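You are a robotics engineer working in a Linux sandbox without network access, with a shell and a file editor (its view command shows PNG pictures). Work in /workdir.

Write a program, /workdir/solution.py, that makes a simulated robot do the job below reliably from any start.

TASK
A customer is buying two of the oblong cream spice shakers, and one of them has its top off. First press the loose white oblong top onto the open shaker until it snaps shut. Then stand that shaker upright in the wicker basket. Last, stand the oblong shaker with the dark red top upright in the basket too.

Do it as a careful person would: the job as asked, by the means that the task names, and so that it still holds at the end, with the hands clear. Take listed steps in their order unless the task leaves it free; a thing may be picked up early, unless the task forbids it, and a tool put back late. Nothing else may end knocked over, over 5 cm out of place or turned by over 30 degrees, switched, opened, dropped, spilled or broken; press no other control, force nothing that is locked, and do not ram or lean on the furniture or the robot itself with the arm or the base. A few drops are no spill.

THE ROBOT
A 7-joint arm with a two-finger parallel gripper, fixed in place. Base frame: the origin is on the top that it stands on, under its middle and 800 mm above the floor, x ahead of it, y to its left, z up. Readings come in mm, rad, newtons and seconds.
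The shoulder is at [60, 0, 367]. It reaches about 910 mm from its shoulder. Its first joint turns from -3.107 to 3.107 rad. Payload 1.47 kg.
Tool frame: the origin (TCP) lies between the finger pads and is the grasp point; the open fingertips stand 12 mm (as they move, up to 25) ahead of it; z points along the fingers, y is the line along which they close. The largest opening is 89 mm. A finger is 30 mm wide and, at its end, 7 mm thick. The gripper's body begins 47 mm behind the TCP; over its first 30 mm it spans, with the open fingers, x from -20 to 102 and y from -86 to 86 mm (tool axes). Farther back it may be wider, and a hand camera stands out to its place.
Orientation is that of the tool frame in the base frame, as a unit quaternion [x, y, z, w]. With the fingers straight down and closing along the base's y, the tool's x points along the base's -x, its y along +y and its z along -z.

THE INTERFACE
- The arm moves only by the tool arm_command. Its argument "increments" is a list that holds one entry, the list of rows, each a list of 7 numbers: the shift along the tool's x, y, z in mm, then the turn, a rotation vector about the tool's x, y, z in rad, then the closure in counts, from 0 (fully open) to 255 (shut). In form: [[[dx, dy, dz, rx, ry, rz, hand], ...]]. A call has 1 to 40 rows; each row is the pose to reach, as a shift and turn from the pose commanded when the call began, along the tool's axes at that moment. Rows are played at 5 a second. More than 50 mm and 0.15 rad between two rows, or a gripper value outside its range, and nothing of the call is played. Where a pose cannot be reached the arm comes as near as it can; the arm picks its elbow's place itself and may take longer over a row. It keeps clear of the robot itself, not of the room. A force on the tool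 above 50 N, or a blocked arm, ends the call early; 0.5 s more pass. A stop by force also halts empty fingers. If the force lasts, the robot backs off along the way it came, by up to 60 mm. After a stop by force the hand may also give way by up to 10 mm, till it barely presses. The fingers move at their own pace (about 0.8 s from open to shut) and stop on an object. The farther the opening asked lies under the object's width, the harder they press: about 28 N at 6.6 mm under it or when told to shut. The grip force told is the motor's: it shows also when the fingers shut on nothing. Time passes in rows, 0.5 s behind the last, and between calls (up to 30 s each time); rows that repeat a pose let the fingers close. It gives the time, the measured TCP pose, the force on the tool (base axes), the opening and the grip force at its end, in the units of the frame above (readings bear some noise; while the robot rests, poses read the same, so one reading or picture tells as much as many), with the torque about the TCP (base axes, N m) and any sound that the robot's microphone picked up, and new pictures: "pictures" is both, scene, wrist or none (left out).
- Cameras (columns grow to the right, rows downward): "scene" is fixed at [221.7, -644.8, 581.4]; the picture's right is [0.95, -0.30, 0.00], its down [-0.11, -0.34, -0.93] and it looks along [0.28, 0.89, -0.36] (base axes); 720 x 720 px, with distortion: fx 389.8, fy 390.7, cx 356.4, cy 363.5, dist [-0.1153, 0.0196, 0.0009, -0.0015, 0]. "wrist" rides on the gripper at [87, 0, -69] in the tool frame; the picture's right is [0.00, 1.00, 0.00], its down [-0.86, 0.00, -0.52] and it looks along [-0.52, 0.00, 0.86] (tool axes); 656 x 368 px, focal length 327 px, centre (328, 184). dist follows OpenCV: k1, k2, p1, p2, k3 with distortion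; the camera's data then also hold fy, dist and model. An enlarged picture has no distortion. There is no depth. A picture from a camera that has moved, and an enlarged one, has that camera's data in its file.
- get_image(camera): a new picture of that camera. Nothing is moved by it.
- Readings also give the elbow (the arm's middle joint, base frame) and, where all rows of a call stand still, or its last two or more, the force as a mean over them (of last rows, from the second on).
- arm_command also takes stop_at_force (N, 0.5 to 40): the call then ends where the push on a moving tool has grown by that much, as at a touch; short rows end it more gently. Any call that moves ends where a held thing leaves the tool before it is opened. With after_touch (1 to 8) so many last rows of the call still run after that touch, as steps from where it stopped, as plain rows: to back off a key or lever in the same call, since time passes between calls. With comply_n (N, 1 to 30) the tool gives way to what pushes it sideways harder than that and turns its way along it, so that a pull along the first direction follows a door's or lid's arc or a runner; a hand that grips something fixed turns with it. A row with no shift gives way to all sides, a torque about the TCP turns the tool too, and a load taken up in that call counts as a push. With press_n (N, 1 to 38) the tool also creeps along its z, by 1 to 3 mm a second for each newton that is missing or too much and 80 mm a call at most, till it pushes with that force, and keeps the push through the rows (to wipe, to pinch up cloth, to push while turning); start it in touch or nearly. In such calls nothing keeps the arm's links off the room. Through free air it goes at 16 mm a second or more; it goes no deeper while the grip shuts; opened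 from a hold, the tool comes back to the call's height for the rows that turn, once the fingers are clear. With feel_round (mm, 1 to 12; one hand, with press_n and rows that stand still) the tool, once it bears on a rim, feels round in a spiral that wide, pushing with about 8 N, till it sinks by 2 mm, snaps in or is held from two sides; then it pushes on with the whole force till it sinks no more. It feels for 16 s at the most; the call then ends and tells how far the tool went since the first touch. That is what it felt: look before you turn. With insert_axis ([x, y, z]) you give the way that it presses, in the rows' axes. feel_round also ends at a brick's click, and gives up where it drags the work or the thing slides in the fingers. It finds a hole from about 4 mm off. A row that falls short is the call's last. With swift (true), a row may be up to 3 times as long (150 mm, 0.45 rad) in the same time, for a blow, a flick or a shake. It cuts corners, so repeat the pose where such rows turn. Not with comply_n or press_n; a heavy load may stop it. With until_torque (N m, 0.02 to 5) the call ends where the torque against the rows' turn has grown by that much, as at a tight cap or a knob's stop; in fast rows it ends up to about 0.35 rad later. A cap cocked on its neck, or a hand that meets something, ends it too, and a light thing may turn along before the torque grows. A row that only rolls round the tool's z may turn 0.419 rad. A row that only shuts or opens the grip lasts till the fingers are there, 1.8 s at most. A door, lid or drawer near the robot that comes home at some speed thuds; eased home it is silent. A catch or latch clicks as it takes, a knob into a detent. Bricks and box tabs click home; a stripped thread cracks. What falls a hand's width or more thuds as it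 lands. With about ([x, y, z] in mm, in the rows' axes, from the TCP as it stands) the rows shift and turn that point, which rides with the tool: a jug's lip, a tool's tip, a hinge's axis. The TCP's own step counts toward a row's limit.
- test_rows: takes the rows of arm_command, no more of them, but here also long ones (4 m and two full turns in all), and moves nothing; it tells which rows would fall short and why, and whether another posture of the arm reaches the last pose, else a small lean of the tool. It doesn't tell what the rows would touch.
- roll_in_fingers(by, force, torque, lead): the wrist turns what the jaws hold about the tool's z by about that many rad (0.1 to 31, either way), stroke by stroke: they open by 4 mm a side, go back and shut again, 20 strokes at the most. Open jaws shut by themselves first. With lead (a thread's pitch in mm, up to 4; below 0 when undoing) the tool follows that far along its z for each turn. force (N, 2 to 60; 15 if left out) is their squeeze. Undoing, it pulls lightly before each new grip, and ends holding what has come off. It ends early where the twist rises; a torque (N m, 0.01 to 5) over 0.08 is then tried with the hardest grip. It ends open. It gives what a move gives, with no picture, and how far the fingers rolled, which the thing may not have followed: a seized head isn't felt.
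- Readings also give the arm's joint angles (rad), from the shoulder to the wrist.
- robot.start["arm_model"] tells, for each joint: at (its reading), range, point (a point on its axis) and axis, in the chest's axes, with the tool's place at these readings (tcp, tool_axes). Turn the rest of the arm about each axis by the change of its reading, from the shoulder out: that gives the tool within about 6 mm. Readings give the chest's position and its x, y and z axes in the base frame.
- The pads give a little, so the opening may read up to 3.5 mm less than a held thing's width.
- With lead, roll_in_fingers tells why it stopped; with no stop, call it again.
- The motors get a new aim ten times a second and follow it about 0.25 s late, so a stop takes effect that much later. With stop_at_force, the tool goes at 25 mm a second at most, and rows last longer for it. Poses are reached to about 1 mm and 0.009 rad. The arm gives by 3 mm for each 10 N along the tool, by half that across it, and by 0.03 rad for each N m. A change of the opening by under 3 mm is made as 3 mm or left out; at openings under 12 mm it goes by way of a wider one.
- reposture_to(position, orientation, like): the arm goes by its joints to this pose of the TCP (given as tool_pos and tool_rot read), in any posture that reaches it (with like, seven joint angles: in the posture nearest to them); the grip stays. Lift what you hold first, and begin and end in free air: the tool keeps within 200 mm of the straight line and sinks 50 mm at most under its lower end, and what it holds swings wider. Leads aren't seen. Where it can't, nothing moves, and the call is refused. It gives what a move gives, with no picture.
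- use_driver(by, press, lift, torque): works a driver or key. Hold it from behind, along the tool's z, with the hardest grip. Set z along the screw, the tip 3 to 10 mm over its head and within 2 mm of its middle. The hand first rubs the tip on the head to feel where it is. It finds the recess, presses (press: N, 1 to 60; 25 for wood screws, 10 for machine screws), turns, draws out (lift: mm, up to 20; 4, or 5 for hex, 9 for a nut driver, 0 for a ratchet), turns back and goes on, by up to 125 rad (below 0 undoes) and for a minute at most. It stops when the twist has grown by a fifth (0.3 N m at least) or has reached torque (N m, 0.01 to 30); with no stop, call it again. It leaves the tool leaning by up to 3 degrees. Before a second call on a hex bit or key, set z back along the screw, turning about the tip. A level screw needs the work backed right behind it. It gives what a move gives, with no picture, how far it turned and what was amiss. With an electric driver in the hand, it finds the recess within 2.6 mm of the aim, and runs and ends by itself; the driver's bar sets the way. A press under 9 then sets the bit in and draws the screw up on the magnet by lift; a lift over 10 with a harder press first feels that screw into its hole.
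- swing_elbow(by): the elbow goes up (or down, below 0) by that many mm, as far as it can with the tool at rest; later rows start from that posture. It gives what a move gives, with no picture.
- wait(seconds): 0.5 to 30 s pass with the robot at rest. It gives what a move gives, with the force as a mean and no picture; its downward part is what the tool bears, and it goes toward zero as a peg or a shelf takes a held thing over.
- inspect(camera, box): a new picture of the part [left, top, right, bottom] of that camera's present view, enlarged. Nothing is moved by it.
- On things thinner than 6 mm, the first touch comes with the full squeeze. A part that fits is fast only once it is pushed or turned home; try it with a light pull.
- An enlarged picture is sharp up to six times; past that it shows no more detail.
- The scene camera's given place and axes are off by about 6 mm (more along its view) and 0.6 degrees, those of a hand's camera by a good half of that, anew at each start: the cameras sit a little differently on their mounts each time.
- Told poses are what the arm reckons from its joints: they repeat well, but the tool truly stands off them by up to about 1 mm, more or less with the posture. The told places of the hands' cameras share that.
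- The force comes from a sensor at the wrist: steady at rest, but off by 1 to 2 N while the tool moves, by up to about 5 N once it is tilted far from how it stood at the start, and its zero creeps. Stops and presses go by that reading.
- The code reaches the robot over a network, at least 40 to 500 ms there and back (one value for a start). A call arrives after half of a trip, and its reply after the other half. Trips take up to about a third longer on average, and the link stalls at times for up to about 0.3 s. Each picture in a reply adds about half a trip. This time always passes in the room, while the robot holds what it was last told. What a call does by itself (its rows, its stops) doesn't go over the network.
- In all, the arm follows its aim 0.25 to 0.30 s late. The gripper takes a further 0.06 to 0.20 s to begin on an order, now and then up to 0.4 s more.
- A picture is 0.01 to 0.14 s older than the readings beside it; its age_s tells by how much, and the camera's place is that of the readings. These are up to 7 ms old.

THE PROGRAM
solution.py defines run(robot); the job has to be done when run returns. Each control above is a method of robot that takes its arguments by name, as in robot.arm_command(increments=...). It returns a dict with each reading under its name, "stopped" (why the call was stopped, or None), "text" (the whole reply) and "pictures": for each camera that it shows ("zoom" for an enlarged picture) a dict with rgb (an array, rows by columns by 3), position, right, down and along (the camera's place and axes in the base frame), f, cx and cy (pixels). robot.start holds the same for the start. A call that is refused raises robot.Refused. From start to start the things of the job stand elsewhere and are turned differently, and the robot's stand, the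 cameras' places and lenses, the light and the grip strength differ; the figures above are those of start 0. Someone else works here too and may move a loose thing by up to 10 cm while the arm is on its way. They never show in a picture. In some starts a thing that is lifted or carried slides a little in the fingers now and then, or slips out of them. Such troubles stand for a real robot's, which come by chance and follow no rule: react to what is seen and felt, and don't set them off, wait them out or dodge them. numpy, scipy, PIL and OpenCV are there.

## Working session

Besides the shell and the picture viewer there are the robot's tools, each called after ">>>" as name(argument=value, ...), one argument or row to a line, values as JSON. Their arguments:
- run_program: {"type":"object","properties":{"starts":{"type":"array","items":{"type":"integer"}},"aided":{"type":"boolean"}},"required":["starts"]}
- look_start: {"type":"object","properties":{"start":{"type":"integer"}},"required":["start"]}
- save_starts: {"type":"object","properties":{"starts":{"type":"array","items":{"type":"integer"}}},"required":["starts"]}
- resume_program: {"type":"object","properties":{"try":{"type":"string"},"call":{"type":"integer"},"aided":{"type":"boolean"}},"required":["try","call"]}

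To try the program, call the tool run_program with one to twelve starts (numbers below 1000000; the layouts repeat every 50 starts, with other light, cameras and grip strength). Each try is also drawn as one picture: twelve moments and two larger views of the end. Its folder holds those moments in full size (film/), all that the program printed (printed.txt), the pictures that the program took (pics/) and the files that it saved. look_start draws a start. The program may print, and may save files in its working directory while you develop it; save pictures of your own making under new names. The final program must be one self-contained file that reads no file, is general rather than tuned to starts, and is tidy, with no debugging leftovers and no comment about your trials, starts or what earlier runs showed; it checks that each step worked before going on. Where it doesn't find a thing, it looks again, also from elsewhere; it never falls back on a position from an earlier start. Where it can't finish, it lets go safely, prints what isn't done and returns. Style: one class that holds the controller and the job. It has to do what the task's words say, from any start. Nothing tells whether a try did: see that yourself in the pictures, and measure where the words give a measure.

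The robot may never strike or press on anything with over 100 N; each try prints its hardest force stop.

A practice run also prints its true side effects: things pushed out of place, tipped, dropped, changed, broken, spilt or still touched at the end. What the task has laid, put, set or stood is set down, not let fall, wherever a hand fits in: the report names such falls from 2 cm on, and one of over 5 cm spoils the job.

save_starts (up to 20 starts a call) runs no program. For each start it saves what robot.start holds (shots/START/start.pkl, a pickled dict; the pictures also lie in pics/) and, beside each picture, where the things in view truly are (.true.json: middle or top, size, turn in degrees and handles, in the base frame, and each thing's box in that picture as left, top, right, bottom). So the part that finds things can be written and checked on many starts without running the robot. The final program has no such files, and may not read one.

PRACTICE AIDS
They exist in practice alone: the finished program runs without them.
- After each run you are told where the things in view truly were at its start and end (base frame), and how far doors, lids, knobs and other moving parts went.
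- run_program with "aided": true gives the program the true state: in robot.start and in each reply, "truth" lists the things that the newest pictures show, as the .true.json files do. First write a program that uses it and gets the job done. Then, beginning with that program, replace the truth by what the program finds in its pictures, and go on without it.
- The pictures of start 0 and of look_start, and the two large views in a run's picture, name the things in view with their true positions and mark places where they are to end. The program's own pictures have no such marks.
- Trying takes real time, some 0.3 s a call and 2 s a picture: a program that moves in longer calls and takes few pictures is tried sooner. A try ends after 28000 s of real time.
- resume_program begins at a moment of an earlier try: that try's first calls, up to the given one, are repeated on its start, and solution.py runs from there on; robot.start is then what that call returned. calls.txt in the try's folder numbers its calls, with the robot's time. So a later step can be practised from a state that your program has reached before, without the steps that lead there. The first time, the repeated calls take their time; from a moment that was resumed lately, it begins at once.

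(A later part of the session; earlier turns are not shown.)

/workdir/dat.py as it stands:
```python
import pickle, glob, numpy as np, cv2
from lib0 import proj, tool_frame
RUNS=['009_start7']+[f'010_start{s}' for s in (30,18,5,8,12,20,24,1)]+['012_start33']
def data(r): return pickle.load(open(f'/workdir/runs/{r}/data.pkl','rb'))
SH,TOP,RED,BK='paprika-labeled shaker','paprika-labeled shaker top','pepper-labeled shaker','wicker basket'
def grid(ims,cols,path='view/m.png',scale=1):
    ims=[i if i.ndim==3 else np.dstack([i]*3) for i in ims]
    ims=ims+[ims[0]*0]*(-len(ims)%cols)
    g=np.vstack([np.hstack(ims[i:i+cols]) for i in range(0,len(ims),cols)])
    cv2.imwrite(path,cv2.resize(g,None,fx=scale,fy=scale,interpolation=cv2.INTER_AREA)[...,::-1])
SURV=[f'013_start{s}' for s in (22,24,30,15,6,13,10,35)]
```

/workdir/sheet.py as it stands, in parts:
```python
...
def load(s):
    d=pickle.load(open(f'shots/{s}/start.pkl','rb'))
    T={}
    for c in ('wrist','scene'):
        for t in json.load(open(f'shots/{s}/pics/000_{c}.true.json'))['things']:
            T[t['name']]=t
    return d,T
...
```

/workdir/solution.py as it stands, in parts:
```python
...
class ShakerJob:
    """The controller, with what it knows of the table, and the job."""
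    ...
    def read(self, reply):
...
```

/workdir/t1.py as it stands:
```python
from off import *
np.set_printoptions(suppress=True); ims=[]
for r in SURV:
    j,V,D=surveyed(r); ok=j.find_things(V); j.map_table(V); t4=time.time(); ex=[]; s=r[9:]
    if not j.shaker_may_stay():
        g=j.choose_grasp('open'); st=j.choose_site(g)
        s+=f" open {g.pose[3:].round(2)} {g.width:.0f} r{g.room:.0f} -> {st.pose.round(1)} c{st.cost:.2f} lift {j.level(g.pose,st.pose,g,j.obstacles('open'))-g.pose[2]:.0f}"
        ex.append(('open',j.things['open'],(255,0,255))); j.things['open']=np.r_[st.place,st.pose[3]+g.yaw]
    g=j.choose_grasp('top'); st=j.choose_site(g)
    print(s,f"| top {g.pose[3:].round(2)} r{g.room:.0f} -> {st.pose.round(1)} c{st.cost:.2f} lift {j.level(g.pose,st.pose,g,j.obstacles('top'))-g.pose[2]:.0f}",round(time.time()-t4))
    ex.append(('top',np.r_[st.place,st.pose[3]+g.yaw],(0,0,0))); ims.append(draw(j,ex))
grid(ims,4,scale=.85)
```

```bash
cd /workdir && sed -n 420,1000p solution.py
```

```text
        self.grip(grasp.opening)
        self.settle(goal - 30 * along, 1.0)
        blocked = self.move(goal, step=5, touch=6)
        if not blocked:
            self.settle(goal, 0.7)
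            self.grip(grasp.width - 12)
        if blocked or not -5 < self.width - grasp.width < 7:
            self.grip(grasp.opening)
            self.move(self.pose - 50 * along, step=15, exact=False)
            raise RuntimeError(f'missed the {SHAPES[kind].name}')
        grasp.offset = (self.things[kind][:3] - self.tcp) @ self.tool
        self.held = grasp
        return grasp

    def put_down(self, site):
        """Carry the held thing to the site, lower it until it bears, and let go."""
        if site.enclosed:
            self.move(site.pose + 22 * RISE, step=15)
        else:
            self.travel(site.pose + 14 * RISE)
        if not self.move(site.pose - 7 * RISE, step=2, touch=3):
            self.move(site.pose + 22 * RISE)
            cv2.circle(self.free, tuple(map(int, self.cells(site.place)[::-1])), int(30 / CELL), 0, -1)
            raise RuntimeError('found nothing to set the load on')
        self.things[self.held.kind] = np.r_[site.place, self.pose[3] + self.held.yaw]
        self.release()

    def release(self):
        opening, self.held = min(self.held.width + 15, FULL_OPENING), None
        self.grip(opening)
        self.move(self.pose - np.r_[22 * self.tool[:, 2], 0, 0], step=8, exact=False)
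        self.move(drawn_in(self.pose + 55 * RISE), step=25, exact=False)
        self.grip(FULL_OPENING)

    def let_go(self):
        """Set down whatever is held and take the open hand up, clear of everything."""
        if self.held:
            self.put_down(self.choose_site(self.held))
        if self.pose[2] < 200:
            self.move(drawn_in(self.pose + (210 - self.pose[2]) * RISE), step=25, exact=False)
        self.grip(FULL_OPENING)

    # ------------------------------------------------------------ planning

    def obstacles(self, *without):
        """Heights on the table, a little widened, with the job's things where they now stand."""
        heights = self.heights.copy()
        for kind, pose in self.things.items():
            if kind not in without:
                layer = np.zeros_like(heights)
                self.paint(layer, kind, pose, 1, pose[2] + max(SHAPES[kind].layers)[0] + 3 * (kind == 'basket'))
                heights = np.maximum(heights, layer)
        return cv2.dilate(heights, disc(6))

    def clearance(self, heights, places, points):
        """For each place, how far the points, shifted there, stay above whatever stands on the table."""
        points = points[points[:, 2] + places[:, 2].min() < heights.max() + 40]
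        shifted = places[:, None] + points
        below = heights[self.cells(shifted)]
        return np.where(below > 0, shifted[..., 2] - below, 40).min(1, initial=40)

    def grasp_pose(self, kind, place, heading, lean, width, depth=0):
        """Where the TCP goes: the open shaker's rim lies depth down the pads; tops are taken by their skirts."""
        axes = tool_axes(heading, lean)
        if kind == 'open':
            return place + 59 * UP - depth * axes[:, 2] - 0.6 * max(depth - 4, 0) * axes[:, 0]
        lowest = 1.5 if kind == 'top' else 47
        return place + (lowest + fingertip(width) * np.cos(lean) + 15 * np.sin(lean)) * UP

    def choose_grasp(self, kind):
        """The most upright grasp within reach that keeps the hand off the thing's neighbours."""
        if kind not in self.things:
            raise RuntimeError(f'the {SHAPES[kind].name} is not in sight')
        pose = self.things[kind]
        heights = self.obstacles(kind, 'open' if pose[2] >= SEAT else None)
        _, length, width = SHAPES[kind].layers[0]
        sides = [(0, 2 * width), (np.pi / 2, 2 * length)] if kind in ('open', 'top') else [(0, 2 * width)]
        skews = {'open': (0, 0.15, -0.15, 0.3, -0.3), 'top': (0, 0.15, -0.15)}.get(kind, (0,))
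        options = []
        for side, size, flip, skew in ((*s, f, k) for s in sides for f in (0, np.pi) for k in skews):
            heading, opening = wrap(pose[3] + side + flip + skew), min(size + 24, FULL_OPENING)
            hand = hand_points(opening)
            for lean in np.radians(np.arange(0, 58, 2.5)):
                for depth in (3, 7, 11, 15) if kind == 'open' else (0,):
                    tcp = self.grasp_pose(kind, pose[:3], heading, lean, size, depth)
                    if not reachable(tcp, heading, lean):
                        continue
                    axes = tool_axes(heading, lean)
                    room = self.clearance(heights, tcp - np.outer([0, 30, 60], axes[:, 2]), hand @ axes.T).min()
                    square = side == 0 and skew == 0 and lean < 0.1 and room > 0
                    cost = (lean + 0.13 * side + 3 * abs(skew) + depth / 25 + 0.05 * abs(wrap(heading - bearing(tcp)))
                            + 0.06 * max(12 - room, 0) - 2 * (square and kind == 'top'))
                    options.append(Record(kind=kind, pose=np.r_[tcp, heading, lean], lean=lean, width=size, room=room,
                                          opening=opening, offset=(pose[:3] - tcp) @ axes, yaw=side, square=square,
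                                          cost=cost))
        if not options:
            raise RuntimeError(f'the {SHAPES[kind].name} is out of reach')
        return min(options, key=lambda option: option.cost)

    def room_from_above(self, kind, places, yaw, heights):
        """The clearance of an upright grip across the thing's width, with some reach to spare."""
        best = np.full(len(places), -100.0)
        for heading in (yaw, yaw + np.pi):
            tcps = self.grasp_pose('top' if kind == 'top' else 'white', places, heading, 0, 47)
            usable = reachable(tcps, heading, 0) & (radius(tcps) < 704) & (np.cos(heading - bearing(tcps)) > -0.05)
            room = self.clearance(heights, tcps, hand_points(77) @ tool_axes(heading, 0).T)
            best = np.maximum(best, np.where(usable, room, -100))
        return best

    def cost_of_top(self):
        """How hard it is, as things stand, to get a square hold on the top."""
        grasp = self.choose_grasp('top')
        return grasp.cost + (0 if grasp.square else min((site.cost for site in self.sites(grasp)), default=9))

    def choose_site(self, grasp):
        """The best place for a thing; the open shaker is also to stay out of the top's way."""
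        sites = self.sites(grasp)
        if not sites:
            raise RuntimeError('no free place on the table')
        if grasp.kind == 'open' and 'top' in self.things:
            stood = self.things['open']
            for site in sites:
                self.things['open'] = np.r_[site.place, site.pose[3] + grasp.yaw]
                site.cost += self.cost_of_top()
            self.things['open'] = stood
        return min(sites, key=lambda site: site.cost)

    def sites(self, grasp):
        """Some free places on the table where the hand can set a thing down and then take it from above."""
        kind, heights = grasp.kind, self.obstacles(grasp.kind)
        free = (self.free > 0) & (heights == 0)
        elbow_room = distance_transform_edt(free) * CELL
        places = np.argwhere(((elbow_room > 24) & (self.inland > 48))[::4, ::4]) * 4 * CELL + self.origin
        places = np.c_[places, np.zeros(len(places))][(radius(places) > 270) & (radius(places) < 704)]
        cells = self.cells(places)
        base_cost = (np.linalg.norm(places[:, :2] - grasp.pose[:2], axis=1) / 300
                     + cv2.dilate(self.litter, disc(28))[cells]
                     + np.maximum(70 - self.inland[cells], 0) / 60 + np.maximum(45 - elbow_room[cells], 0) / 50)
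        hand = hand_points(min(grasp.width + 17, FULL_OPENING))
        headings = np.arange(24) * np.pi / 12
        costs = np.full((len(headings), len(places)), np.inf)
        for cost, heading in zip(costs, headings):
            axes, yaw = tool_axes(heading, grasp.lean), heading + grasp.yaw
            tcps = places - axes @ grasp.offset
            usable = (reachable(tcps, heading, grasp.lean) & (radius(tcps - 200 * axes[:, 2]) > 230)
                      & free[self.cells(places[:, None] + footprint(kind, 2) @ spin(yaw).T)].all(1))
            if usable.any():
                room = np.minimum(self.clearance(heights, tcps[usable], hand @ axes.T),
                                  self.room_from_above(kind, places[usable], yaw, heights))
                cost[usable] = (base_cost[usable] + 0.25 * np.maximum(10 - room, 0)
                                + 0.15 * abs(wrap(heading - grasp.pose[3])))
        sites = []
        while len(sites) < 8 and np.isfinite(costs).any():
            turn, index = np.unravel_index(costs.argmin(), costs.shape)
            place, heading = places[index], headings[turn]
            pose = np.r_[place - tool_axes(heading, grasp.lean) @ grasp.offset, heading, grasp.lean]
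            lift = self.level(grasp.pose, pose, grasp, heights) - pose[2]
            sites.append(Record(place=place, pose=pose, cost=costs[turn, index] + lift / 120, enclosed=False))
            costs[:, np.linalg.norm(places - place, axis=1) < 40] = np.inf
        return sites

    def level(self, start, goal, load, heights):
        """The lowest height of the TCP at which the hand and its load pass from start to goal."""
        points = hand_points(load.width if load else FULL_OPENING)
        lowest = 150
        if load:
            bottom = np.vstack([footprint(load.kind, 6), footprint(load.kind, -10)]) @ spin(load.yaw).T
            points = np.vstack([points, load.offset + bottom @ tool_axes(0, load.lean)])
            lowest = 14 - (tool_axes(0, load.lean) @ load.offset)[2]
        for pose in path(start, goal, 12):
            placed = points @ tool_axes(*pose[3:]).T + [pose[0], pose[1], 0]
            below = heights[self.cells(placed)]
            lowest = np.max(below + (14 if load else 35) - placed[:, 2], where=below > 0, initial=lowest)
        return min(lowest, SURVEY_HEIGHT)

    # ------------------------------------------------------------ seeing

    def look(self, mask_load=True):
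        """A picture from the resting hand, with the fingers and the load blanked out."""
        picture = self.command([[0] * 6 + [self.closure]] * 2, pictures='wrist')['pictures']['wrist']
        view = Record(picture=picture, tcp=self.tcp, tool=self.tool, cues=cues(picture['rgb']))
        self.place_camera(view)
        half, tip = self.width / 2, fingertip(self.width)
        finger = np.array([(x, half + y, z) for x in (-16, 16)
                           for y, z in ((-0.7, tip + 1), (9, tip + 1), (-0.7, -45), (32, -45))])
        solids = [finger, finger * [1, -1, 1]]
        if self.held and mask_load:
            ring = footprint(self.held.kind, 4) @ spin(self.held.yaw).T
            solids.append(self.held.offset + np.vstack([ring, ring + 70 * UP]) @ tool_axes(0, self.held.lean))
        hidden = np.zeros(picture['rgb'].shape[:2], np.uint8)
        for solid in solids:
            outline = cv2.convexHull(project(view, self.tcp + solid @ self.tool.T).astype(np.int32))
            cv2.fillConvexPoly(hidden, outline, 1)
        if not self.mount.known:
            hidden = cv2.dilate(hidden, np.ones((31, 31), np.uint8))
        for cue in view.cues.values():
            cue[hidden > 0] = np.nan
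        return view

    def place_camera(self, view):
        """Give a view the camera's place, corrected for how the camera sits on its mount."""
        picture = view.picture
        turn = Rotation.from_rotvec(view.tool @ self.mount.turn).as_matrix()
        view.eye = np.array(picture['position']) + view.tool @ self.mount.shift
        view.axes = np.array([picture['right'], picture['down'], picture['along']]) @ turn.T
        view.f = picture['f'] * self.mount.zoom
        view.centre = np.array([picture['cx'], picture['cy']]) - 0.5

    def calibrate(self, views):
        """Find the camera's shift from the finger pads, and its turn from how the views of the table match."""
        def mismatch(change):
            self.mount.turn, self.mount.zoom = change[:3] * 0.005, 1 + change[3] * 0.005
            for view in views:
                self.place_camera(view)
            agreement, pairs = self.agreement(views, 0, coarse=2)
            return -agreement.sum() / max(pairs.sum(), 1) + 0.0005 * change @ change

        grey = np.mean([np.log(view.picture['rgb'].astype(np.float32) + 6).mean(2) for view in views], 0)
        change = np.zeros(4)
        self.match_pads(views, grey, 1.0, 14)
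        for size in (1.0, 0.3):
            change = minimize(mismatch, change, method='Nelder-Mead', options={
                'initial_simplex': change + size * np.eye(5, 4, -1), 'xatol': 0.05, 'fatol': 1e-3}).x
            mismatch(change)
            self.match_pads(views, grey, 0.4, 7)
        self.match_pads(views, grey, 0.1, 6)
        self.mount.known = True

    def match_pads(self, views, grey, step, count):
        """Shift the camera, on a grid, to where the open pads' tips and back edges lie on the edges seen."""
        camera = Record(eye=np.mean([(view.eye - view.tcp) @ view.tool for view in views], 0), f=views[0].f,
                        axes=np.mean([view.axes @ view.tool for view in views], 0), centre=views[0].centre)
        edge = [((x, y, 11), (0, 0, 1)) for y in (-44.45, 44.45) for x in np.linspace(-11, 11, 14)]
        edge += [((-14.2, y, z), (-1, 0, 0)) for y in (-44.45, 44.45) for z in np.linspace(-11, 8, 14)]
        points, outward = np.array(edge).transpose(1, 0, 2)
        grid = np.arange(-count, count + 1) * step
        shifts = np.stack(np.meshgrid(grid, grid, grid), -1).reshape(-1, 3)
        gap, grey = max(2 * step, 0.8), blur(grey, max(1.2 * step, 0.8))
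        outside, inside = (sample(grey, project(camera, points + s * outward - shifts[:, None])) for s in (gap, -gap))
        self.mount.shift = self.mount.shift + shifts[np.nan_to_num(np.tanh((outside - inside) / 0.8)).mean(1).argmax()]
        for view in views:
            self.place_camera(view)

    def survey(self):
        """Look the table over from above, farther and farther to the sides until all things are well in view."""
        self.grip(FULL_OPENING)
        if self.heights is None:
            self.move(self.pose + (410 - self.pose[2]) * RISE, exact=False, keep_tool=True)
            self.reposture([420, 0, 400, 0, LOOK_DOWN])
        views, waiting = [], sorted(self.columns)
        while waiting:
            for angle in waiting:
                for reach in sorted((320, 530, 730), reverse=bool(radius(self.pose) > 520)):
                    self.travel(np.r_[(SHOULDER + reach * spin(angle)[:, 0])[:2], SURVEY_HEIGHT, angle, LOOK_DOWN])
                    views.append(self.look())
            eyes = np.array([view.eye[:2] for view in views])
            self.origin = eyes.min(0) - 400
            self.size = ((eyes.max(0) + 400 - self.origin) / CELL).astype(int)
            self.heights = None
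            if not self.mount.known:
                self.calibrate(views)
            complete = self.find_things(views)
            low, high = min(self.columns), max(self.columns)
            beyond = [(bearing(p) + 100 / radius(p) < low, bearing(p) - 100 / radius(p) > high)
                      for p in self.things.values()]
            right, left = np.any(beyond + [(False, False)], 0)
            if not (complete or right or left) and not (self.things and high - low > 1.3):
                right = left = True
            waiting = [a for a, wanted in ((low - SURVEY_STEP, right), (high + SURVEY_STEP, left))
                       if wanted and abs(a) < 2.2]
            self.columns += waiting
        self.map_table(views)

    def find_things(self, views):
        """Search the views for the things that the job still needs. Returns whether all were found."""
        self.things, self.runners_up = {}, {}

        def find(kind):
            rated = [(rating, pose) for rating, pose in self.search(kind, views) if all(
                other == 'basket' or np.linalg.norm((pose - taken)[:2]) > 35 for other, taken in self.things.items())]
            self.runners_up[kind] = [pose for rating, pose in rated if rating > 0.6 * SHAPES[kind].sure]
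            if rated and rated[0][0] > SHAPES[kind].sure:
                self.things[kind] = self.runners_up[kind].pop(0)
            return kind in self.things

        found = [find('basket'), find('red')]
        if self.snapped:
            return all(found + [find('white')])
        parts = [find('open'), find('top')]
        return all(found + [all(parts) or not any(parts) and find('white')])

    def search(self, kind, views):
        """The likeliest poses of a thing with their ratings, best first.

        At the thing's own height it shows in every view, so there the least of its cue keeps its shape.
        """
        shape = SHAPES[kind]
        _, length, width = shape.layers[0]
        least = np.mean([np.fmin.reduce([self.flatten(view, shape.cue, z) for view in views]) for z in shape.levels], 0)
        soft = 2.0 if kind == 'basket' else 0.9
        slope = np.nan_to_num(np.dstack(np.gradient(blur(least, soft))))
        slope = (slope / np.sqrt((slope ** 2).sum(2, keepdims=True) + (0.055 / soft) ** 2)).astype(np.float32)
        rings = [(length, width, -1)] + ([(*shape.hollow, 1)] if shape.hollow else [])
        half, yaws, scores = int(1.2 * length / CELL), np.arange(18) * np.pi / 18, []
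        for yaw in yaws:
            kernel = np.zeros((2 * half + 1, 2 * half + 1, 2), np.float32)
            for a, b, sign in rings:
                points, normals = (part @ spin(yaw)[:2].T for part in oblong(a, b, shape.power, 96))
                np.add.at(kernel, tuple(np.round(points / CELL).astype(int).T + half), sign * normals / 96 / len(rings))
            scores.append(sum(cv2.filter2D(slope[..., k], -1, kernel[..., k]) for k in (0, 1)))
        best, turns, rated = np.max(scores, 0), np.argmax(scores, 0), []
        for _ in range(5):
            cell = np.unravel_index(best.argmax(), best.shape)
            pose = np.r_[self.origin + CELL * np.array(cell), 0, yaws[turns[cell]]]
            pose[2] = self.ground(pose) if kind != 'basket' else 0
            pose, quality = fit(kind, views, pose, (6, 4, 2.5))
            rated.append((best[cell] * quality, pose))
            cv2.circle(best, (int(cell[1]), int(cell[0])), int(0.7 * length / CELL), 0, -1)
        return sorted(rated, key=lambda pair: -pair[0])

    def ground(self, pose):
        """The height of what a thing stands on at this place."""
        basket = self.things.get('basket')
        return BASKET_FLOOR if basket is not None and np.linalg.norm((pose - basket)[:2]) < 90 else 0.0

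    def locate(self, kind):
        """Measure a thing from above; if it isn't there, try the next likeliest places."""
        places = ([self.things.pop(kind)] if kind in self.things else []) + self.runners_up.pop(kind, [])[:2]
        for pose in places:
            self.things[kind] = pose
            distance = 400 if kind == 'basket' else 265
            for lean in (LOOK_DOWN, 0.7, 0.85, 1.0):
                axes = tool_axes(bearing(pose), lean)
                eye = pose[:3] + distance * (UP - np.tan(lean - LOOK_DOWN) * spin(bearing(pose))[:, 0])
                if reachable(eye - axes @ CAMERA, bearing(pose), lean):
                    break
            post = np.r_[eye - axes @ CAMERA, bearing(pose), lean]
            post[:3] += max(270 - radius(post), 0) * spin(bearing(pose))[:, 0]
            self.travel(drawn_in(post))
            self.things[kind], quality = fit(kind, [self.look()], pose, (12, 8, 4, 2))
            if quality > (0.5 if kind == 'basket' else 0.65):
                return
            del self.things[kind]
        raise RuntimeError(f'the {SHAPES[kind].name} is not in sight')

    def confirm(self, kind, view):
        pose, quality = fit(kind, [view], self.things[kind])
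        if quality < 0.55:
            raise RuntimeError(f'the {SHAPES[kind].name} is not where it was')
        self.things[kind] = pose
        return pose

    # ------------------------------------------------------------ the map of the table

    def cells(self, points):
        index = np.clip(np.round((points[..., :2] - self.origin) / CELL).astype(int), 0, self.size - 1)
        return index[..., 0], index[..., 1]

    def paint(self, image, kind, pose, margin, value):
        rows, columns = self.cells(pose[:3] + footprint(kind, margin) @ spin(pose[3]).T)
        cv2.fillPoly(image, [np.c_[columns, rows].astype(np.int32)], float(value))

    def flatten(self, view, cue, height, coarse=1):
        """A view's cue, laid onto the map at a height; NaN where it isn't seen."""
        lens = np.array([[view.f, 0, view.centre[0]], [0, view.f, view.centre[1]], [0, 0, 1]])
        plane = np.c_[[0, CELL * coarse, 0], [CELL * coarse, 0, 0], np.r_[self.origin, height] - view.eye]
        return cv2.warpPerspective(view.cues[cue], lens @ view.axes @ plane, tuple(map(int, self.size[::-1] // coarse)),
                                   flags=cv2.INTER_LINEAR | cv2.WARP_INVERSE_MAP, borderValue=np.nan)

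    def agreement(self, views, height, coarse=1):
        """For each cell, the products of the views' grain summed over all pairs of views, and their number."""
        total = squares = count = 0
        for view in views:
            grain = self.flatten(view, 'grain', height, coarse)
            seen = np.isfinite(grain)
            grain[~seen] = 0
            total, squares, count = total + grain, squares + grain ** 2, count + seen.astype(np.float32)
        return total ** 2 - squares, count * (count - 1)

    def sweep(self, views):
        """For each cell, the height at which the views' grain agrees best, and how well; 0 if that is by chance."""
        levels = np.r_[0:100:6, 104:290:10].astype(np.float32)
        scores = np.array([blur(agreement, 3.3) / (blur(pairs, 3.3) + 2)
                           for agreement, pairs in (self.agreement(views, level) for level in levels)])
        scores[0] += 0.06
        heights, best = levels[scores.argmax(0)], scores.max(0)
        raised = (best > 0.3) & (heights > 6)
        points = np.c_[self.origin + CELL * np.argwhere(raised), heights[raised]]
        votes = np.zeros(len(points))
        for view in views:
            pixels = project(view, points)
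            in_view = ((pixels > 0) & (pixels < view.picture['rgb'].shape[1::-1])).all(1)
            stretch = (view.eye[2] - levels[:, None]) / (view.eye[2] - points[:, 2])
            rays = self.cells(view.eye + (points - view.eye) * stretch[..., None])
            rival = scores[(np.arange(len(levels))[:, None], *rays)].max(0)
            votes += in_view * np.sign(best[raised] + 0.08 - rival)
        best[raised] *= votes > 0
        return heights, best

    def map_table(self, views):
        """Map where the table is bare and how high the other things on it are."""
        heights, score = self.sweep(views)
        bare = cv2.morphologyEx(np.uint8((score > 0.3) & (heights <= 6)), cv2.MORPH_OPEN, disc(4))
        solid = cv2.morphologyEx(np.uint8((score > 0.3) & (heights > 6)), cv2.MORPH_OPEN, disc(2))
        for kind, pose in self.things.items():
            self.paint(solid, kind, pose, 16, 0)
            self.paint(bare, kind, pose, 16, kind != 'basket')
        _, labels, stats, _ = cv2.connectedComponentsWithStats(solid)
        solid &= stats[labels, cv2.CC_STAT_AREA] > 160 / CELL ** 2
        bare = cv2.morphologyEx(bare, cv2.MORPH_CLOSE, disc(22)) & ~solid
        _, labels, stats, _ = cv2.connectedComponentsWithStats(bare)
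        self.free = bare & (stats[labels, cv2.CC_STAT_AREA] > 5000 / CELL ** 2)
        table = np.zeros_like(bare)
        if self.free.any():
            cv2.fillConvexPoly(table, cv2.convexHull(cv2.findNonZero(self.free)), 1)
        self.inland = distance_transform_edt(table) * CELL

        # Plain surfaces show no grain: they take the height of the nearest edges.
        heights = cv2.medianBlur(heights, 5) * solid
        gap, nearest = distance_transform_edt(1 - (bare | solid), return_indices=True)
        guess = np.maximum(heights[tuple(nearest)] * (gap * CELL < 70), cv2.dilate(heights, disc(16)))
        self.heights = np.where(bare | solid, heights, guess)

        # Flat things such as coins have sharp edges in all directions, the wood only along its grain.
        corners = []
        for view in views:
            dx, dy = np.gradient(self.flatten(view, 'dark', 0))
            xx, xy, yy = (blur(product, 3) for product in (dx * dx, dx * dy, dy * dy))
            corners.append((xx + yy) / 2 - np.hypot((xx - yy) / 2, xy))
        self.litter = np.clip(np.nan_to_num(np.fmin.reduce(corners)) / 0.0002 - 0.5, 0, 1)
        for kind, pose in self.things.items():
            self.paint(self.heights, kind, pose, 12, 0)
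            self.paint(self.litter, kind, pose, 24, 0)

    # ------------------------------------------------------------ moving

    def read(self, reply):
        self.tcp = np.array(reply['tool_pos'], float)
        self.tool = Rotation.from_quat(reply['tool_rot']).as_matrix()
        heading = np.arctan2(self.tool[0, 1], -self.tool[1, 1])
        self.pose = np.r_[self.tcp, heading, np.arctan2(self.tool[:, 2] @ spin(heading)[:, 0], -self.tool[2, 2])]
        self.width, self.joints = reply['gripper_width'], reply['joint angles']
        heard = [line for line in reply['text'].splitlines() if line.startswith('heard')]
        self.snapped = self.snapped or any('snap' in line for line in heard)
        if self.held and (self.width < self.held.width - 7 or 'left the tool' in (reply['stopped'] or '')):
            lost, self.held = self.held, None
            raise RuntimeError(f'the {SHAPES[lost.kind].name} slipped out of the fingers')
        return reply

    def command(self, rows, **options):
        return self.read(self.robot.arm_command(increments=[rows], **options))

    def grip(self, opening):
        closure = float(255 * (1 - opening / FULL_OPENING))
        if abs(closure - self.closure) > 1:
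            self.closure = closure
            self.command([[0] * 6 + [closure]] * 3)

    def move(self, goal, step=40, touch=None, exact=True, keep_tool=False):
        """Go to a pose. With touch, stop at a push of that many newtons, and return whether there was one."""
        poses = path(self.pose, goal, step)
        for first in range(0, len(poses), 40):
            rows = []
            for pose in poses[first:first + 40]:
                turn = np.eye(3) if keep_tool else self.tool.T @ tool_axes(*pose[3:])
                rows.append([*map(float, (pose[:3] - self.tcp) @ self.tool),
                             *map(float, Rotation.from_matrix(turn).as_rotvec()), self.closure])
            stopped = self.command(rows, **({'stop_at_force': touch} if touch else {}))['stopped']
            if stopped and touch:
                return True
            if stopped:
                raise RuntimeError(f'the arm was stopped: {stopped}')
        if exact and not self.is_at(goal):
            raise RuntimeError('the arm fell short of its goal')
        return False

    def is_at(self, goal):
        return np.linalg.norm(self.tcp - goal[:3]) < 7 and abs(wrap(self.pose[3] - goal[3])) < 0.08

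    def settle(self, goal, tolerance=0.3):
        """Go to a pose and correct what is left of the error."""
        for _ in range(5):
            if np.linalg.norm(self.tcp - goal[:3]) < tolerance and abs(wrap(self.pose[3] - goal[3])) < 0.01:
                break
            self.move(goal, step=15)

    def travel(self, goal):
        """Go up as far as need be, across, and down to a pose."""
        goal = np.array(goal, float)
        level = max(self.pose[2], goal[2])
        if self.heights is not None and np.linalg.norm(goal[:2] - self.pose[:2]) + 100 * abs(
                wrap(goal[3] - self.pose[3])) > 12:
            heights = self.obstacles(self.held and self.held.kind)
            level = max(level, self.level(self.pose, goal, self.held, heights))
        step = 25 if self.held else 40
        if level > self.pose[2] + 3:
            self.move(drawn_in(self.pose + (level - self.pose[2]) * RISE), step, exact=False)
        above = drawn_in(goal + (level - goal[2]) * RISE)
        self.move(above, step, exact=False)
        twisted = abs(self.joints[2]) > 1.0 and abs(wrap(self.joints[0] - bearing(self.tcp))) > 0.8
        if twisted or not self.is_at(above):
            self.move(drawn_in(self.pose + max(230 - self.pose[2], 0) * RISE), step, exact=False)
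            self.reposture(drawn_in(above + max(230 - above[2], 0) * RISE))
        if np.linalg.norm(self.tcp - goal[:3]) > 3:
            self.move(goal, step)

    def reposture(self, goal):
        """Go to a pose in free air by the joints, ending with the elbow up and the arm untwisted."""
        goal = np.array(goal, float)
        like = [bearing(goal), -0.4, 0, 2.5, 0, 0.6, wrap(bearing(goal) - goal[3])]
        turn = Rotation.from_matrix(tool_axes(*goal[3:])).as_quat()
        self.read(self.robot.reposture_to(position=goal[:3].tolist(), orientation=turn.tolist(),
                                          like=[float(angle) for angle in like]))


def run(robot):
    ShakerJob(robot).run()
```

```bash
cd /workdir && cat ed.py && cp solution.py job.py && sed -i 's/solution\.py/job.py/g' ed.py && grep -n "solution" off.py t1.py; ls runs | tail -12; ls runs/013_start22; python3 -c "
import json,glob
f=sorted(glob.glob('shots/3/pics/*scene*.true.json'))[0]
print(json.dumps(json.load(open(f)))[:1500])"
```

```text
import re
def rep(a,b,f='/workdir/solution.py'):
    s=open(f).read(); assert s.count(a)==1,(s.count(a),a); open(f,'w').write(s.replace(a,b))
def meth(name,new,f='/workdir/solution.py'):
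    """replace a whole method (or function) by new text"""
    s=open(f).read()
    m=re.search(r'^( *)def '+name+r'\(.*?(?=^\1def |^ *# -----|^def |^class |\Z)',s,re.S|re.M); assert m,name
    tail=re.search(r'\n*\Z',m.group(0)).group(0)
    open(f,'w').write(s[:m.start()]+(new.strip('\n')+tail if new else '')+s[m.end():])
off.py:2:import solution as S
010_start5
010_start8
011_start33
012_start33
013_start10
013_start13
013_start15
013_start22
013_start24
013_start30
013_start35
013_start6
calls.txt
data.pkl
film
film.png
pics
printed.txt
solution.py
{"time_s": 0.0, "things": [{"name": "paprika-labeled shaker", "centre": [758.0, 29.0, 30.0], "size": [64.0, 39.0, 60.0], "yaw": 76.0, "tilt": 0, "foot_top_z": [0.0, 60.0], "box": [233, 309, 260, 344]}, {"name": "wicker basket", "centre": [506.0, -42.0, 41.0], "size": [262.0, 213.0, 82.0], "yaw": 21.0, "tilt": 0, "foot_top_z": [0.0, 82.0], "box": [296, 274, 404, 355]}, {"name": "pepper-labeled shaker", "centre": [270.0, 20.0, 30.0], "size": [82.0, 39.0, 60.0], "yaw": -90.0, "tilt": 0, "foot_top_z": [0.0, 60.0], "box": [433, 352, 448, 371]}, {"name": "spray bottle trigger", "centre": [314.0, 386.0, 225.0], "handles": [[313.0, 393.0, 220.0]], "moves": "turns", "axis": [-0.98, -0.17, 0.0], "pivot": [314.0, 382.0, 248.0], "now": -0.0, "shut_open": [0.0, 20.0], "box": [422, 487, 428, 495]}, {"name": "pepper-labeled shaker top", "centre": [270.0, 20.0, 59.0], "size": [100.0, 47.0, 15.0], "yaw": -90.0, "tilt": 0, "foot_top_z": [51.0, 66.0], "box": [434, 330, 455, 365]}, {"name": "pepper-labeled shaker flap", "centre": [270.0, -4.0, 65.0], "handles": [[270.0, -28.0, 65.0]], "moves": "turns", "axis": [-1.0, 0.0, 0.0], "pivot": [270.0, 19.0, 66.0], "now": -0.0, "shut_open": [0.0, 120.0], "box": [436, 327, 455, 345]}, {"name": "sponge",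 "centre": [360.0, 180.0, 16.0], "corners": [[394.0, 138.0, 3.0], [386.0, 227.0, 3.0], [326.0, 222.0, 17.0], [334.0, 133.0, 29.0]], "top_z": 32.0, "box": [382, 386, 414, 433]}, {"name": "coin", "centre": [455.0, 160.0, 1.0], "size": [24.0, 24.0, 2.0], "yaw
```

```bash
cd /workdir && sed -i 's/import solution as S/import job as S/' off.py && cat > wrap_dev.py <<'EOF'


# ================= dev wrapper
import time as _time, pickle as _pickle, traceback as _tb
_LOG = open('log.txt', 'w')
_N = {'calls': 0, 'depth': 0, 't': 0.0, 'truth': {}, 'last': None}
_NAMES = {'paprika-labeled shaker': 'SH', 'paprika-labeled shaker top': 'TOP', 'pepper-labeled shaker top': 'RED', 'wicker basket': 'BK'}
def _fmt(v):
    if isinstance(v, np.ndarray) and v.size < 12 or isinstance(v, list) and len(v) < 8 and all(np.isscalar(x) for x in v):
        return '[' + ' '.join(f'{x:.2f}' if abs(x) < 7 else f'{x:.1f}' for x in np.ravel(v)) + ']'
    if isinstance(v, Record):
        return '{' + ', '.join(f'{k}={_fmt(x)}' for k, x in vars(v).items() if k not in ('picture', 'cues', 'tool', 'axes', 'centre', 'eye', 'f', 'tcp')) + '}'
    if isinstance(v, (float, np.floating)): return f'{v:.2f}'
    if isinstance(v, tuple): return '(' + ', '.join(map(_fmt, v)) + ')'
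    if isinstance(v, (str, int, bool, np.bool_)) or v is None: return str(v)
    return '<%s>' % type(v).__name__
def _log(*a):
    print(f"{_N['calls']:4d} {_N['t']:6.1f} " + '  ' * _N['depth'] + ' '.join(map(str, a)), file=_LOG); _LOG.flush()
def _truth(reply):
    out = []
    for t in reply.get('truth') or []:
        if isinstance(t, dict) and t.get('name') in _NAMES and 'centre' in t:
            out.append(f"{_NAMES[t['name']]}={t['centre']} {t.get('yaw')}deg" + (f" tilt{t['tilt']}" if t.get('tilt') else ''))
    return '; '.join(out)
class _Robot:
    def __init__(self, robot): self._r = robot; self.start = robot.start; self.Refused = robot.Refused
    def __getattr__(self, name):
        def call(**kw):
            try:
                r = getattr(self._r, name)(**kw)
            except self.Refused as e:
                _N['calls'] += 1
                _log('REFUSED', name, e); raise
            _N['calls'] += 1; _N['t'] = r.get('time', _N['t']); _N['last'] = r
            heard = [l for l in r['text'].splitlines() if l.startswith('heard')]
            opts = {k: v for k, v in kw.items() if k not in ('increments', 'position', 'orientation', 'like')}
            if r['stopped'] or heard or opts or name != 'arm_command' or np.abs(r['ft_force']).max() > 8:
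                _log('*', name if name != 'arm_command' else '', opts or '', 'tcp', r['tool_pos'], 'F', r['ft_force'], 'w', r['gripper_width'], (r['stopped'] or '')[:90], *heard)
            if r.get('pictures') and r.get('truth'): _log('  truth', _truth(r))
            return r
        return call
def _wrap(cls, name):
    f = getattr(cls, name)
    def g(self, *a, **k):
        _log(name, *map(_fmt, a)); _N['depth'] += 1; t0 = _time.process_time()
        try:
            r = f(self, *a, **k)
        except Exception as e:
            _N['depth'] -= 1; _log('!!', name, repr(e)); raise
        _N['depth'] -= 1
        if r is not None: _log(' =', name, _fmt(r), f'cpu {_time.process_time() - t0:.1f}' if _time.process_time() - t0 > 1 else '')
        if name == 'survey':
            _log(' things', {k: _fmt(v) for k, v in self.things.items()}, _fmt(self.mount))
            _pickle.dump({k: v for k, v in vars(self).items() if k != 'robot'}, open('state%d.pkl' % _N['calls'], 'wb'))
        return r
    setattr(cls, name, g)
for _n in ('survey close_shaker shaker_may_stay bring_near take_top seat_top aim_top press_top stand_in_basket site_in_basket pick put_down '
           'let_go choose_site locate reposture travel').split() + _EXTRA:
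    if hasattr(ShakerJob, _n): _wrap(ShakerJob, _n)
_fit = fit
def fit(kind, views, pose, *a, **k):
    r = _fit(kind, views, pose, *a, **k)
    if len(views) < 3: _log('fit', kind, _fmt(np.array(pose)), '->', _fmt(r[0]), f'{np.degrees(r[0][3]):.1f}deg q={r[1]:.2f}')
    return r
def run(robot):
    try:
        ShakerJob(_Robot(robot)).run()
    except Exception:
        _log(_tb.format_exc()); print(_tb.format_exc()[-600:])
    print('calls', _N['calls'], 'time', _N['t'])
EOF
cat > mk.py <<'EOF'
import sys
s=open('/workdir/job.py').read()
if sys.argv[1]=='dev':
    s+='\n_EXTRA = %r\n'%sys.argv[2:]+open('/workdir/wrap_dev.py').read()
open('/workdir/solution.py','w').write(s)
compile(s,'s','exec')
EOF
python3 mk.py dev
```

```text
(no output)
```

>>> run_program(
  starts=[3,6],
  aided=true,
)

```text
start 3: the program ran to its end; ended at 398 s after 253 calls; force stops 0; side effects: none; picture: runs/014_start3/film.png
truly, at the start (base frame, mm): paprika-labeled shaker middle [758.0, 29.0, 30.0], turned 76.0 degrees; wicker basket middle [506.0, -42.0, 41.0], turned 21.0 degrees; pepper-labeled shaker middle [270.0, 20.0, 30.0], turned -90.0 degrees; spray bottle trigger middle [314.0, 386.0, 225.0], turned to -0.0 degrees (shut 0.0, open 20.0); pepper-labeled shaker top middle [270.0, 20.0, 59.0], turned -90.0 degrees; pepper-labeled shaker flap middle [270.0, -4.0, 65.0], turned to -0.0 degrees (shut 0.0, open 120.0); sponge middle [360.0, 180.0, 16.0]; coin middle [455.0, 160.0, 1.0], turned -20.0 degrees; coin middle [500.0, 160.0, 1.0], turned -90.0 degrees; rubber stamp middle [460.0, 270.0, 39.0], turned 0.0 degrees; scale power switch middle [598.0, 164.0, 22.0], slid to 0.0 (shut 0.0, open 8.0); spray bottle middle [320.0, 350.0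, 135.0], turned -80.0 degrees; marker cap middle [449.0, 339.0, 10.0], turned 8.0 degrees; kitchen scale middle [665.0, 250.0, 9.0], turned 0.0 degrees; kitchen scale tare button middle [720.0, 164.0, 19.0], slid to -0.0 (shut 0.0, open 2.0)
truly, at the end (base frame, mm): paprika-labeled shaker middle [543.0, -26.0, 37.0], turned -68.0 degrees; wicker basket middle [506.0, -42.0, 41.0], turned 21.0 degrees; pepper-labeled shaker middle [270.0, 20.0, 30.0], turned -90.0 degrees; pepper-labeled shaker flap middle [270.0, -4.0, 65.0], turned to -0.0 degrees (shut 0.0, open 120.0); pepper-labeled shaker top middle [270.0, 20.0, 59.0], turned -90.0 degrees; paprika-labeled shaker top middle [543.0, -26.0, 66.0], turned -67.0 degrees; paprika-labeled shaker flap middle [551.0, -43.0, 72.0], turned to -0.0 degrees (shut 0.0, open 120.0); sponge middle [360.0, 180.0, 16.0]; coin middle [455.0, 160.0, 1.0], turned -20.0 degrees; coin middle [500.0, 160.0, 1.0], turned -90.0 degrees; scale power switch middle [598.0, 164.0, 22.0], slid to 0.0 (shut 0.0, open 8.0); rubber stamp middle [460.0, 270.0, 39.0], turned 0.0 degrees; spray bottle trigger middle [314.0, 386.0, 225.0], turned to -0.0 degrees (shut 0.0, open 20.0); spray bottle middle [320.0, 350.0, 135.0], turned -80.0 degrees; marker cap middle [449.0, 339.0, 10.0], turned 8.0 degrees
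truly, parts that move: spray bottle trigger turns from 0 (shut) to 20 (open) degrees: -0 at the start, -0 to -0 on the way, -0 at the end; pepper-labeled shaker flap turns from 0 (shut) to 120 (open) degrees: -0 at the start, -0 to -0 on the way, -0 at the end; scale power switch slides from 0 (shut) to 8 (open) mm: 0 at the start, 0 to 0 on the way, 0 at the end; kitchen scale tare button slides from 0 (shut) to 2 (open) mm: -0 at the start, -0 to -0 on the way, -0 at the end; paprika-labeled shaker flap turns from 0 (shut) to 120 (open) degrees: -0 at the start, -0 to -0 on the way, -0 at the end; salt-labeled shaker flap turns from 0 (shut) to 120 (open) degrees: -0 at the start, -0 to -0 on the way, -0 at the end; cash box key turns from 0 (shut) to 90 (open) degrees: 0 at the start, 0 to 0 on the way, 0 at the end; dial turns from 0 (shut) to 355 (open) degrees: 0 at the start, 0 to 0 on the way, 0 at the end
Trouble: it found no way there; nothing moved
Trouble: it found no way there; nothing moved
Trouble: it found no way there; nothing moved
Trouble: it found no way there; nothing moved
Trouble: it found no way there; nothing moved
Trouble: it found no way there; nothing moved
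Not done: stand the red-topped shaker in the basket
calls 253 time 398.2

start 6: the program ran to its end; ended at 661 s after 311 calls; force stops 0; side effects: none; picture: runs/014_start6/film.png
truly, at the start (base frame, mm): paprika-labeled shaker middle [798.0, 131.0, 30.0], turned -60.0 degrees; wicker basket middle [476.0, -31.0, 41.0], turned 179.0 degrees; pepper-labeled shaker middle [270.0, 20.0, 30.0], turned -90.0 degrees; spray bottle trigger middle [314.0, 386.0, 225.0], turned to -0.0 degrees (shut 0.0, open 20.0); spray bottle middle [320.0, 350.0, 135.0], turned -80.0 degrees; rubber stamp middle [460.0, 270.0, 39.0], turned 0.0 degrees; sponge middle [360.0, 180.0, 16.0]; coin middle [455.0, 160.0, 1.0], turned -20.0 degrees; marker cap middle [449.0, 339.0, 10.0], turned 8.0 degrees; coin middle [500.0, 160.0, 1.0], turned -90.0 degrees; pepper-labeled shaker top middle [270.0, 20.0, 59.0], turned -90.0 degrees; pepper-labeled shaker flap middle [270.0, -4.0, 65.0], turned to -0.0 degrees (shut 0.0, open 120.0); marker pen middle [442.0, 390.0, 9.0], turned 8.0 degrees; scale power switch middle [598.0, 164.0, 22.0], slid to 0.0 (shut 0.0, open 8.0); ink pad middle [190.0, 310.0, 7.0], turned -90.0 degrees; kitchen scale middle [665.0, 250.0, 9.0], turned 0.0 degrees
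truly, at the end (base frame, mm): paprika-labeled shaker middle [685.0, -79.0, 30.0], turned -61.0 degrees; wicker basket middle [476.0, -31.0, 41.0], turned 179.0 degrees; pepper-labeled shaker middle [270.0, 20.0, 30.0], turned -90.0 degrees; paprika-labeled shaker flap middle [761.0, 20.0, 14.0], turned to -0.0 degrees (shut 0.0, open 120.0); paprika-labeled shaker top middle [761.0, 39.0, 8.0], turned -90.0 degrees; salt-labeled shaker flap middle [916.0, 170.0, 65.0], turned to -0.0 degrees (shut 0.0, open 120.0); salt-labeled shaker top middle [915.0, 190.0, 59.0], turned -86.0 degrees; salt-labeled shaker middle [915.0, 190.0, 30.0], turned -86.0 degrees; kitchen scale middle [665.0, 250.0, 9.0], turned 0.0 degrees; dial middle [820.0, 390.0, 48.0], turned to 0.0 degrees (shut 0.0, open 355.0); serving bowl middle [1065.0, 210.0, 30.0], turned -90.0 degrees; kitchen timer middle [820.0, 390.0, 17.0], turned 0.0 degrees; rubber stamp middle [460.0, 270.0, 39.0], turned 0.0 degrees; custard bowl lid middle [960.0, 356.0, 6.0], turned 0.0 degrees
truly, parts that move: spray bottle trigger turns from 0 (shut) to 20 (open) degrees: -0 at the start, -0 to -0 on the way, -0 at the end; pepper-labeled shaker flap turns from 0 (shut) to 120 (open) degrees: -0 at the start, -0 to -0 on the way, -0 at the end; scale power switch slides from 0 (shut) to 8 (open) mm: 0 at the start, 0 to 0 on the way, 0 at the end; paprika-labeled shaker flap turns from 0 (shut) to 120 (open) degrees: -0 at the start, -0 to -0 on the way, -0 at the end; salt-labeled shaker flap turns from 0 (shut) to 120 (open) degrees: -0 at the start, -0 to -0 on the way, -0 at the end; kitchen scale tare button slides from 0 (shut) to 2 (open) mm: -0 at the start, -0 to -0 on the way, -0 at the end; cash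 box key turns from 0 (shut) to 90 (open) degrees: 0 at the start, 0 to 0 on the way, 0 at the end; dial turns from 0 (shut) to 355 (open) degrees: 0 at the start, 0 to 0 on the way, 0 at the end
Trouble: the rim or the held top is not where it should be
Trouble: the rim or the held top is not where it should be
Trouble: the rim or the held top is not where it should be
Trouble: the rim or the held top is not where it should be
Trouble: the rim or the held top is not where it should be
Trouble: the rim or the held top is not where it should be
Not done: press the white top onto the open shaker; stand the white-topped shaker in the basket; stand the red-topped shaker in the basket
calls 311 time 660.8
```

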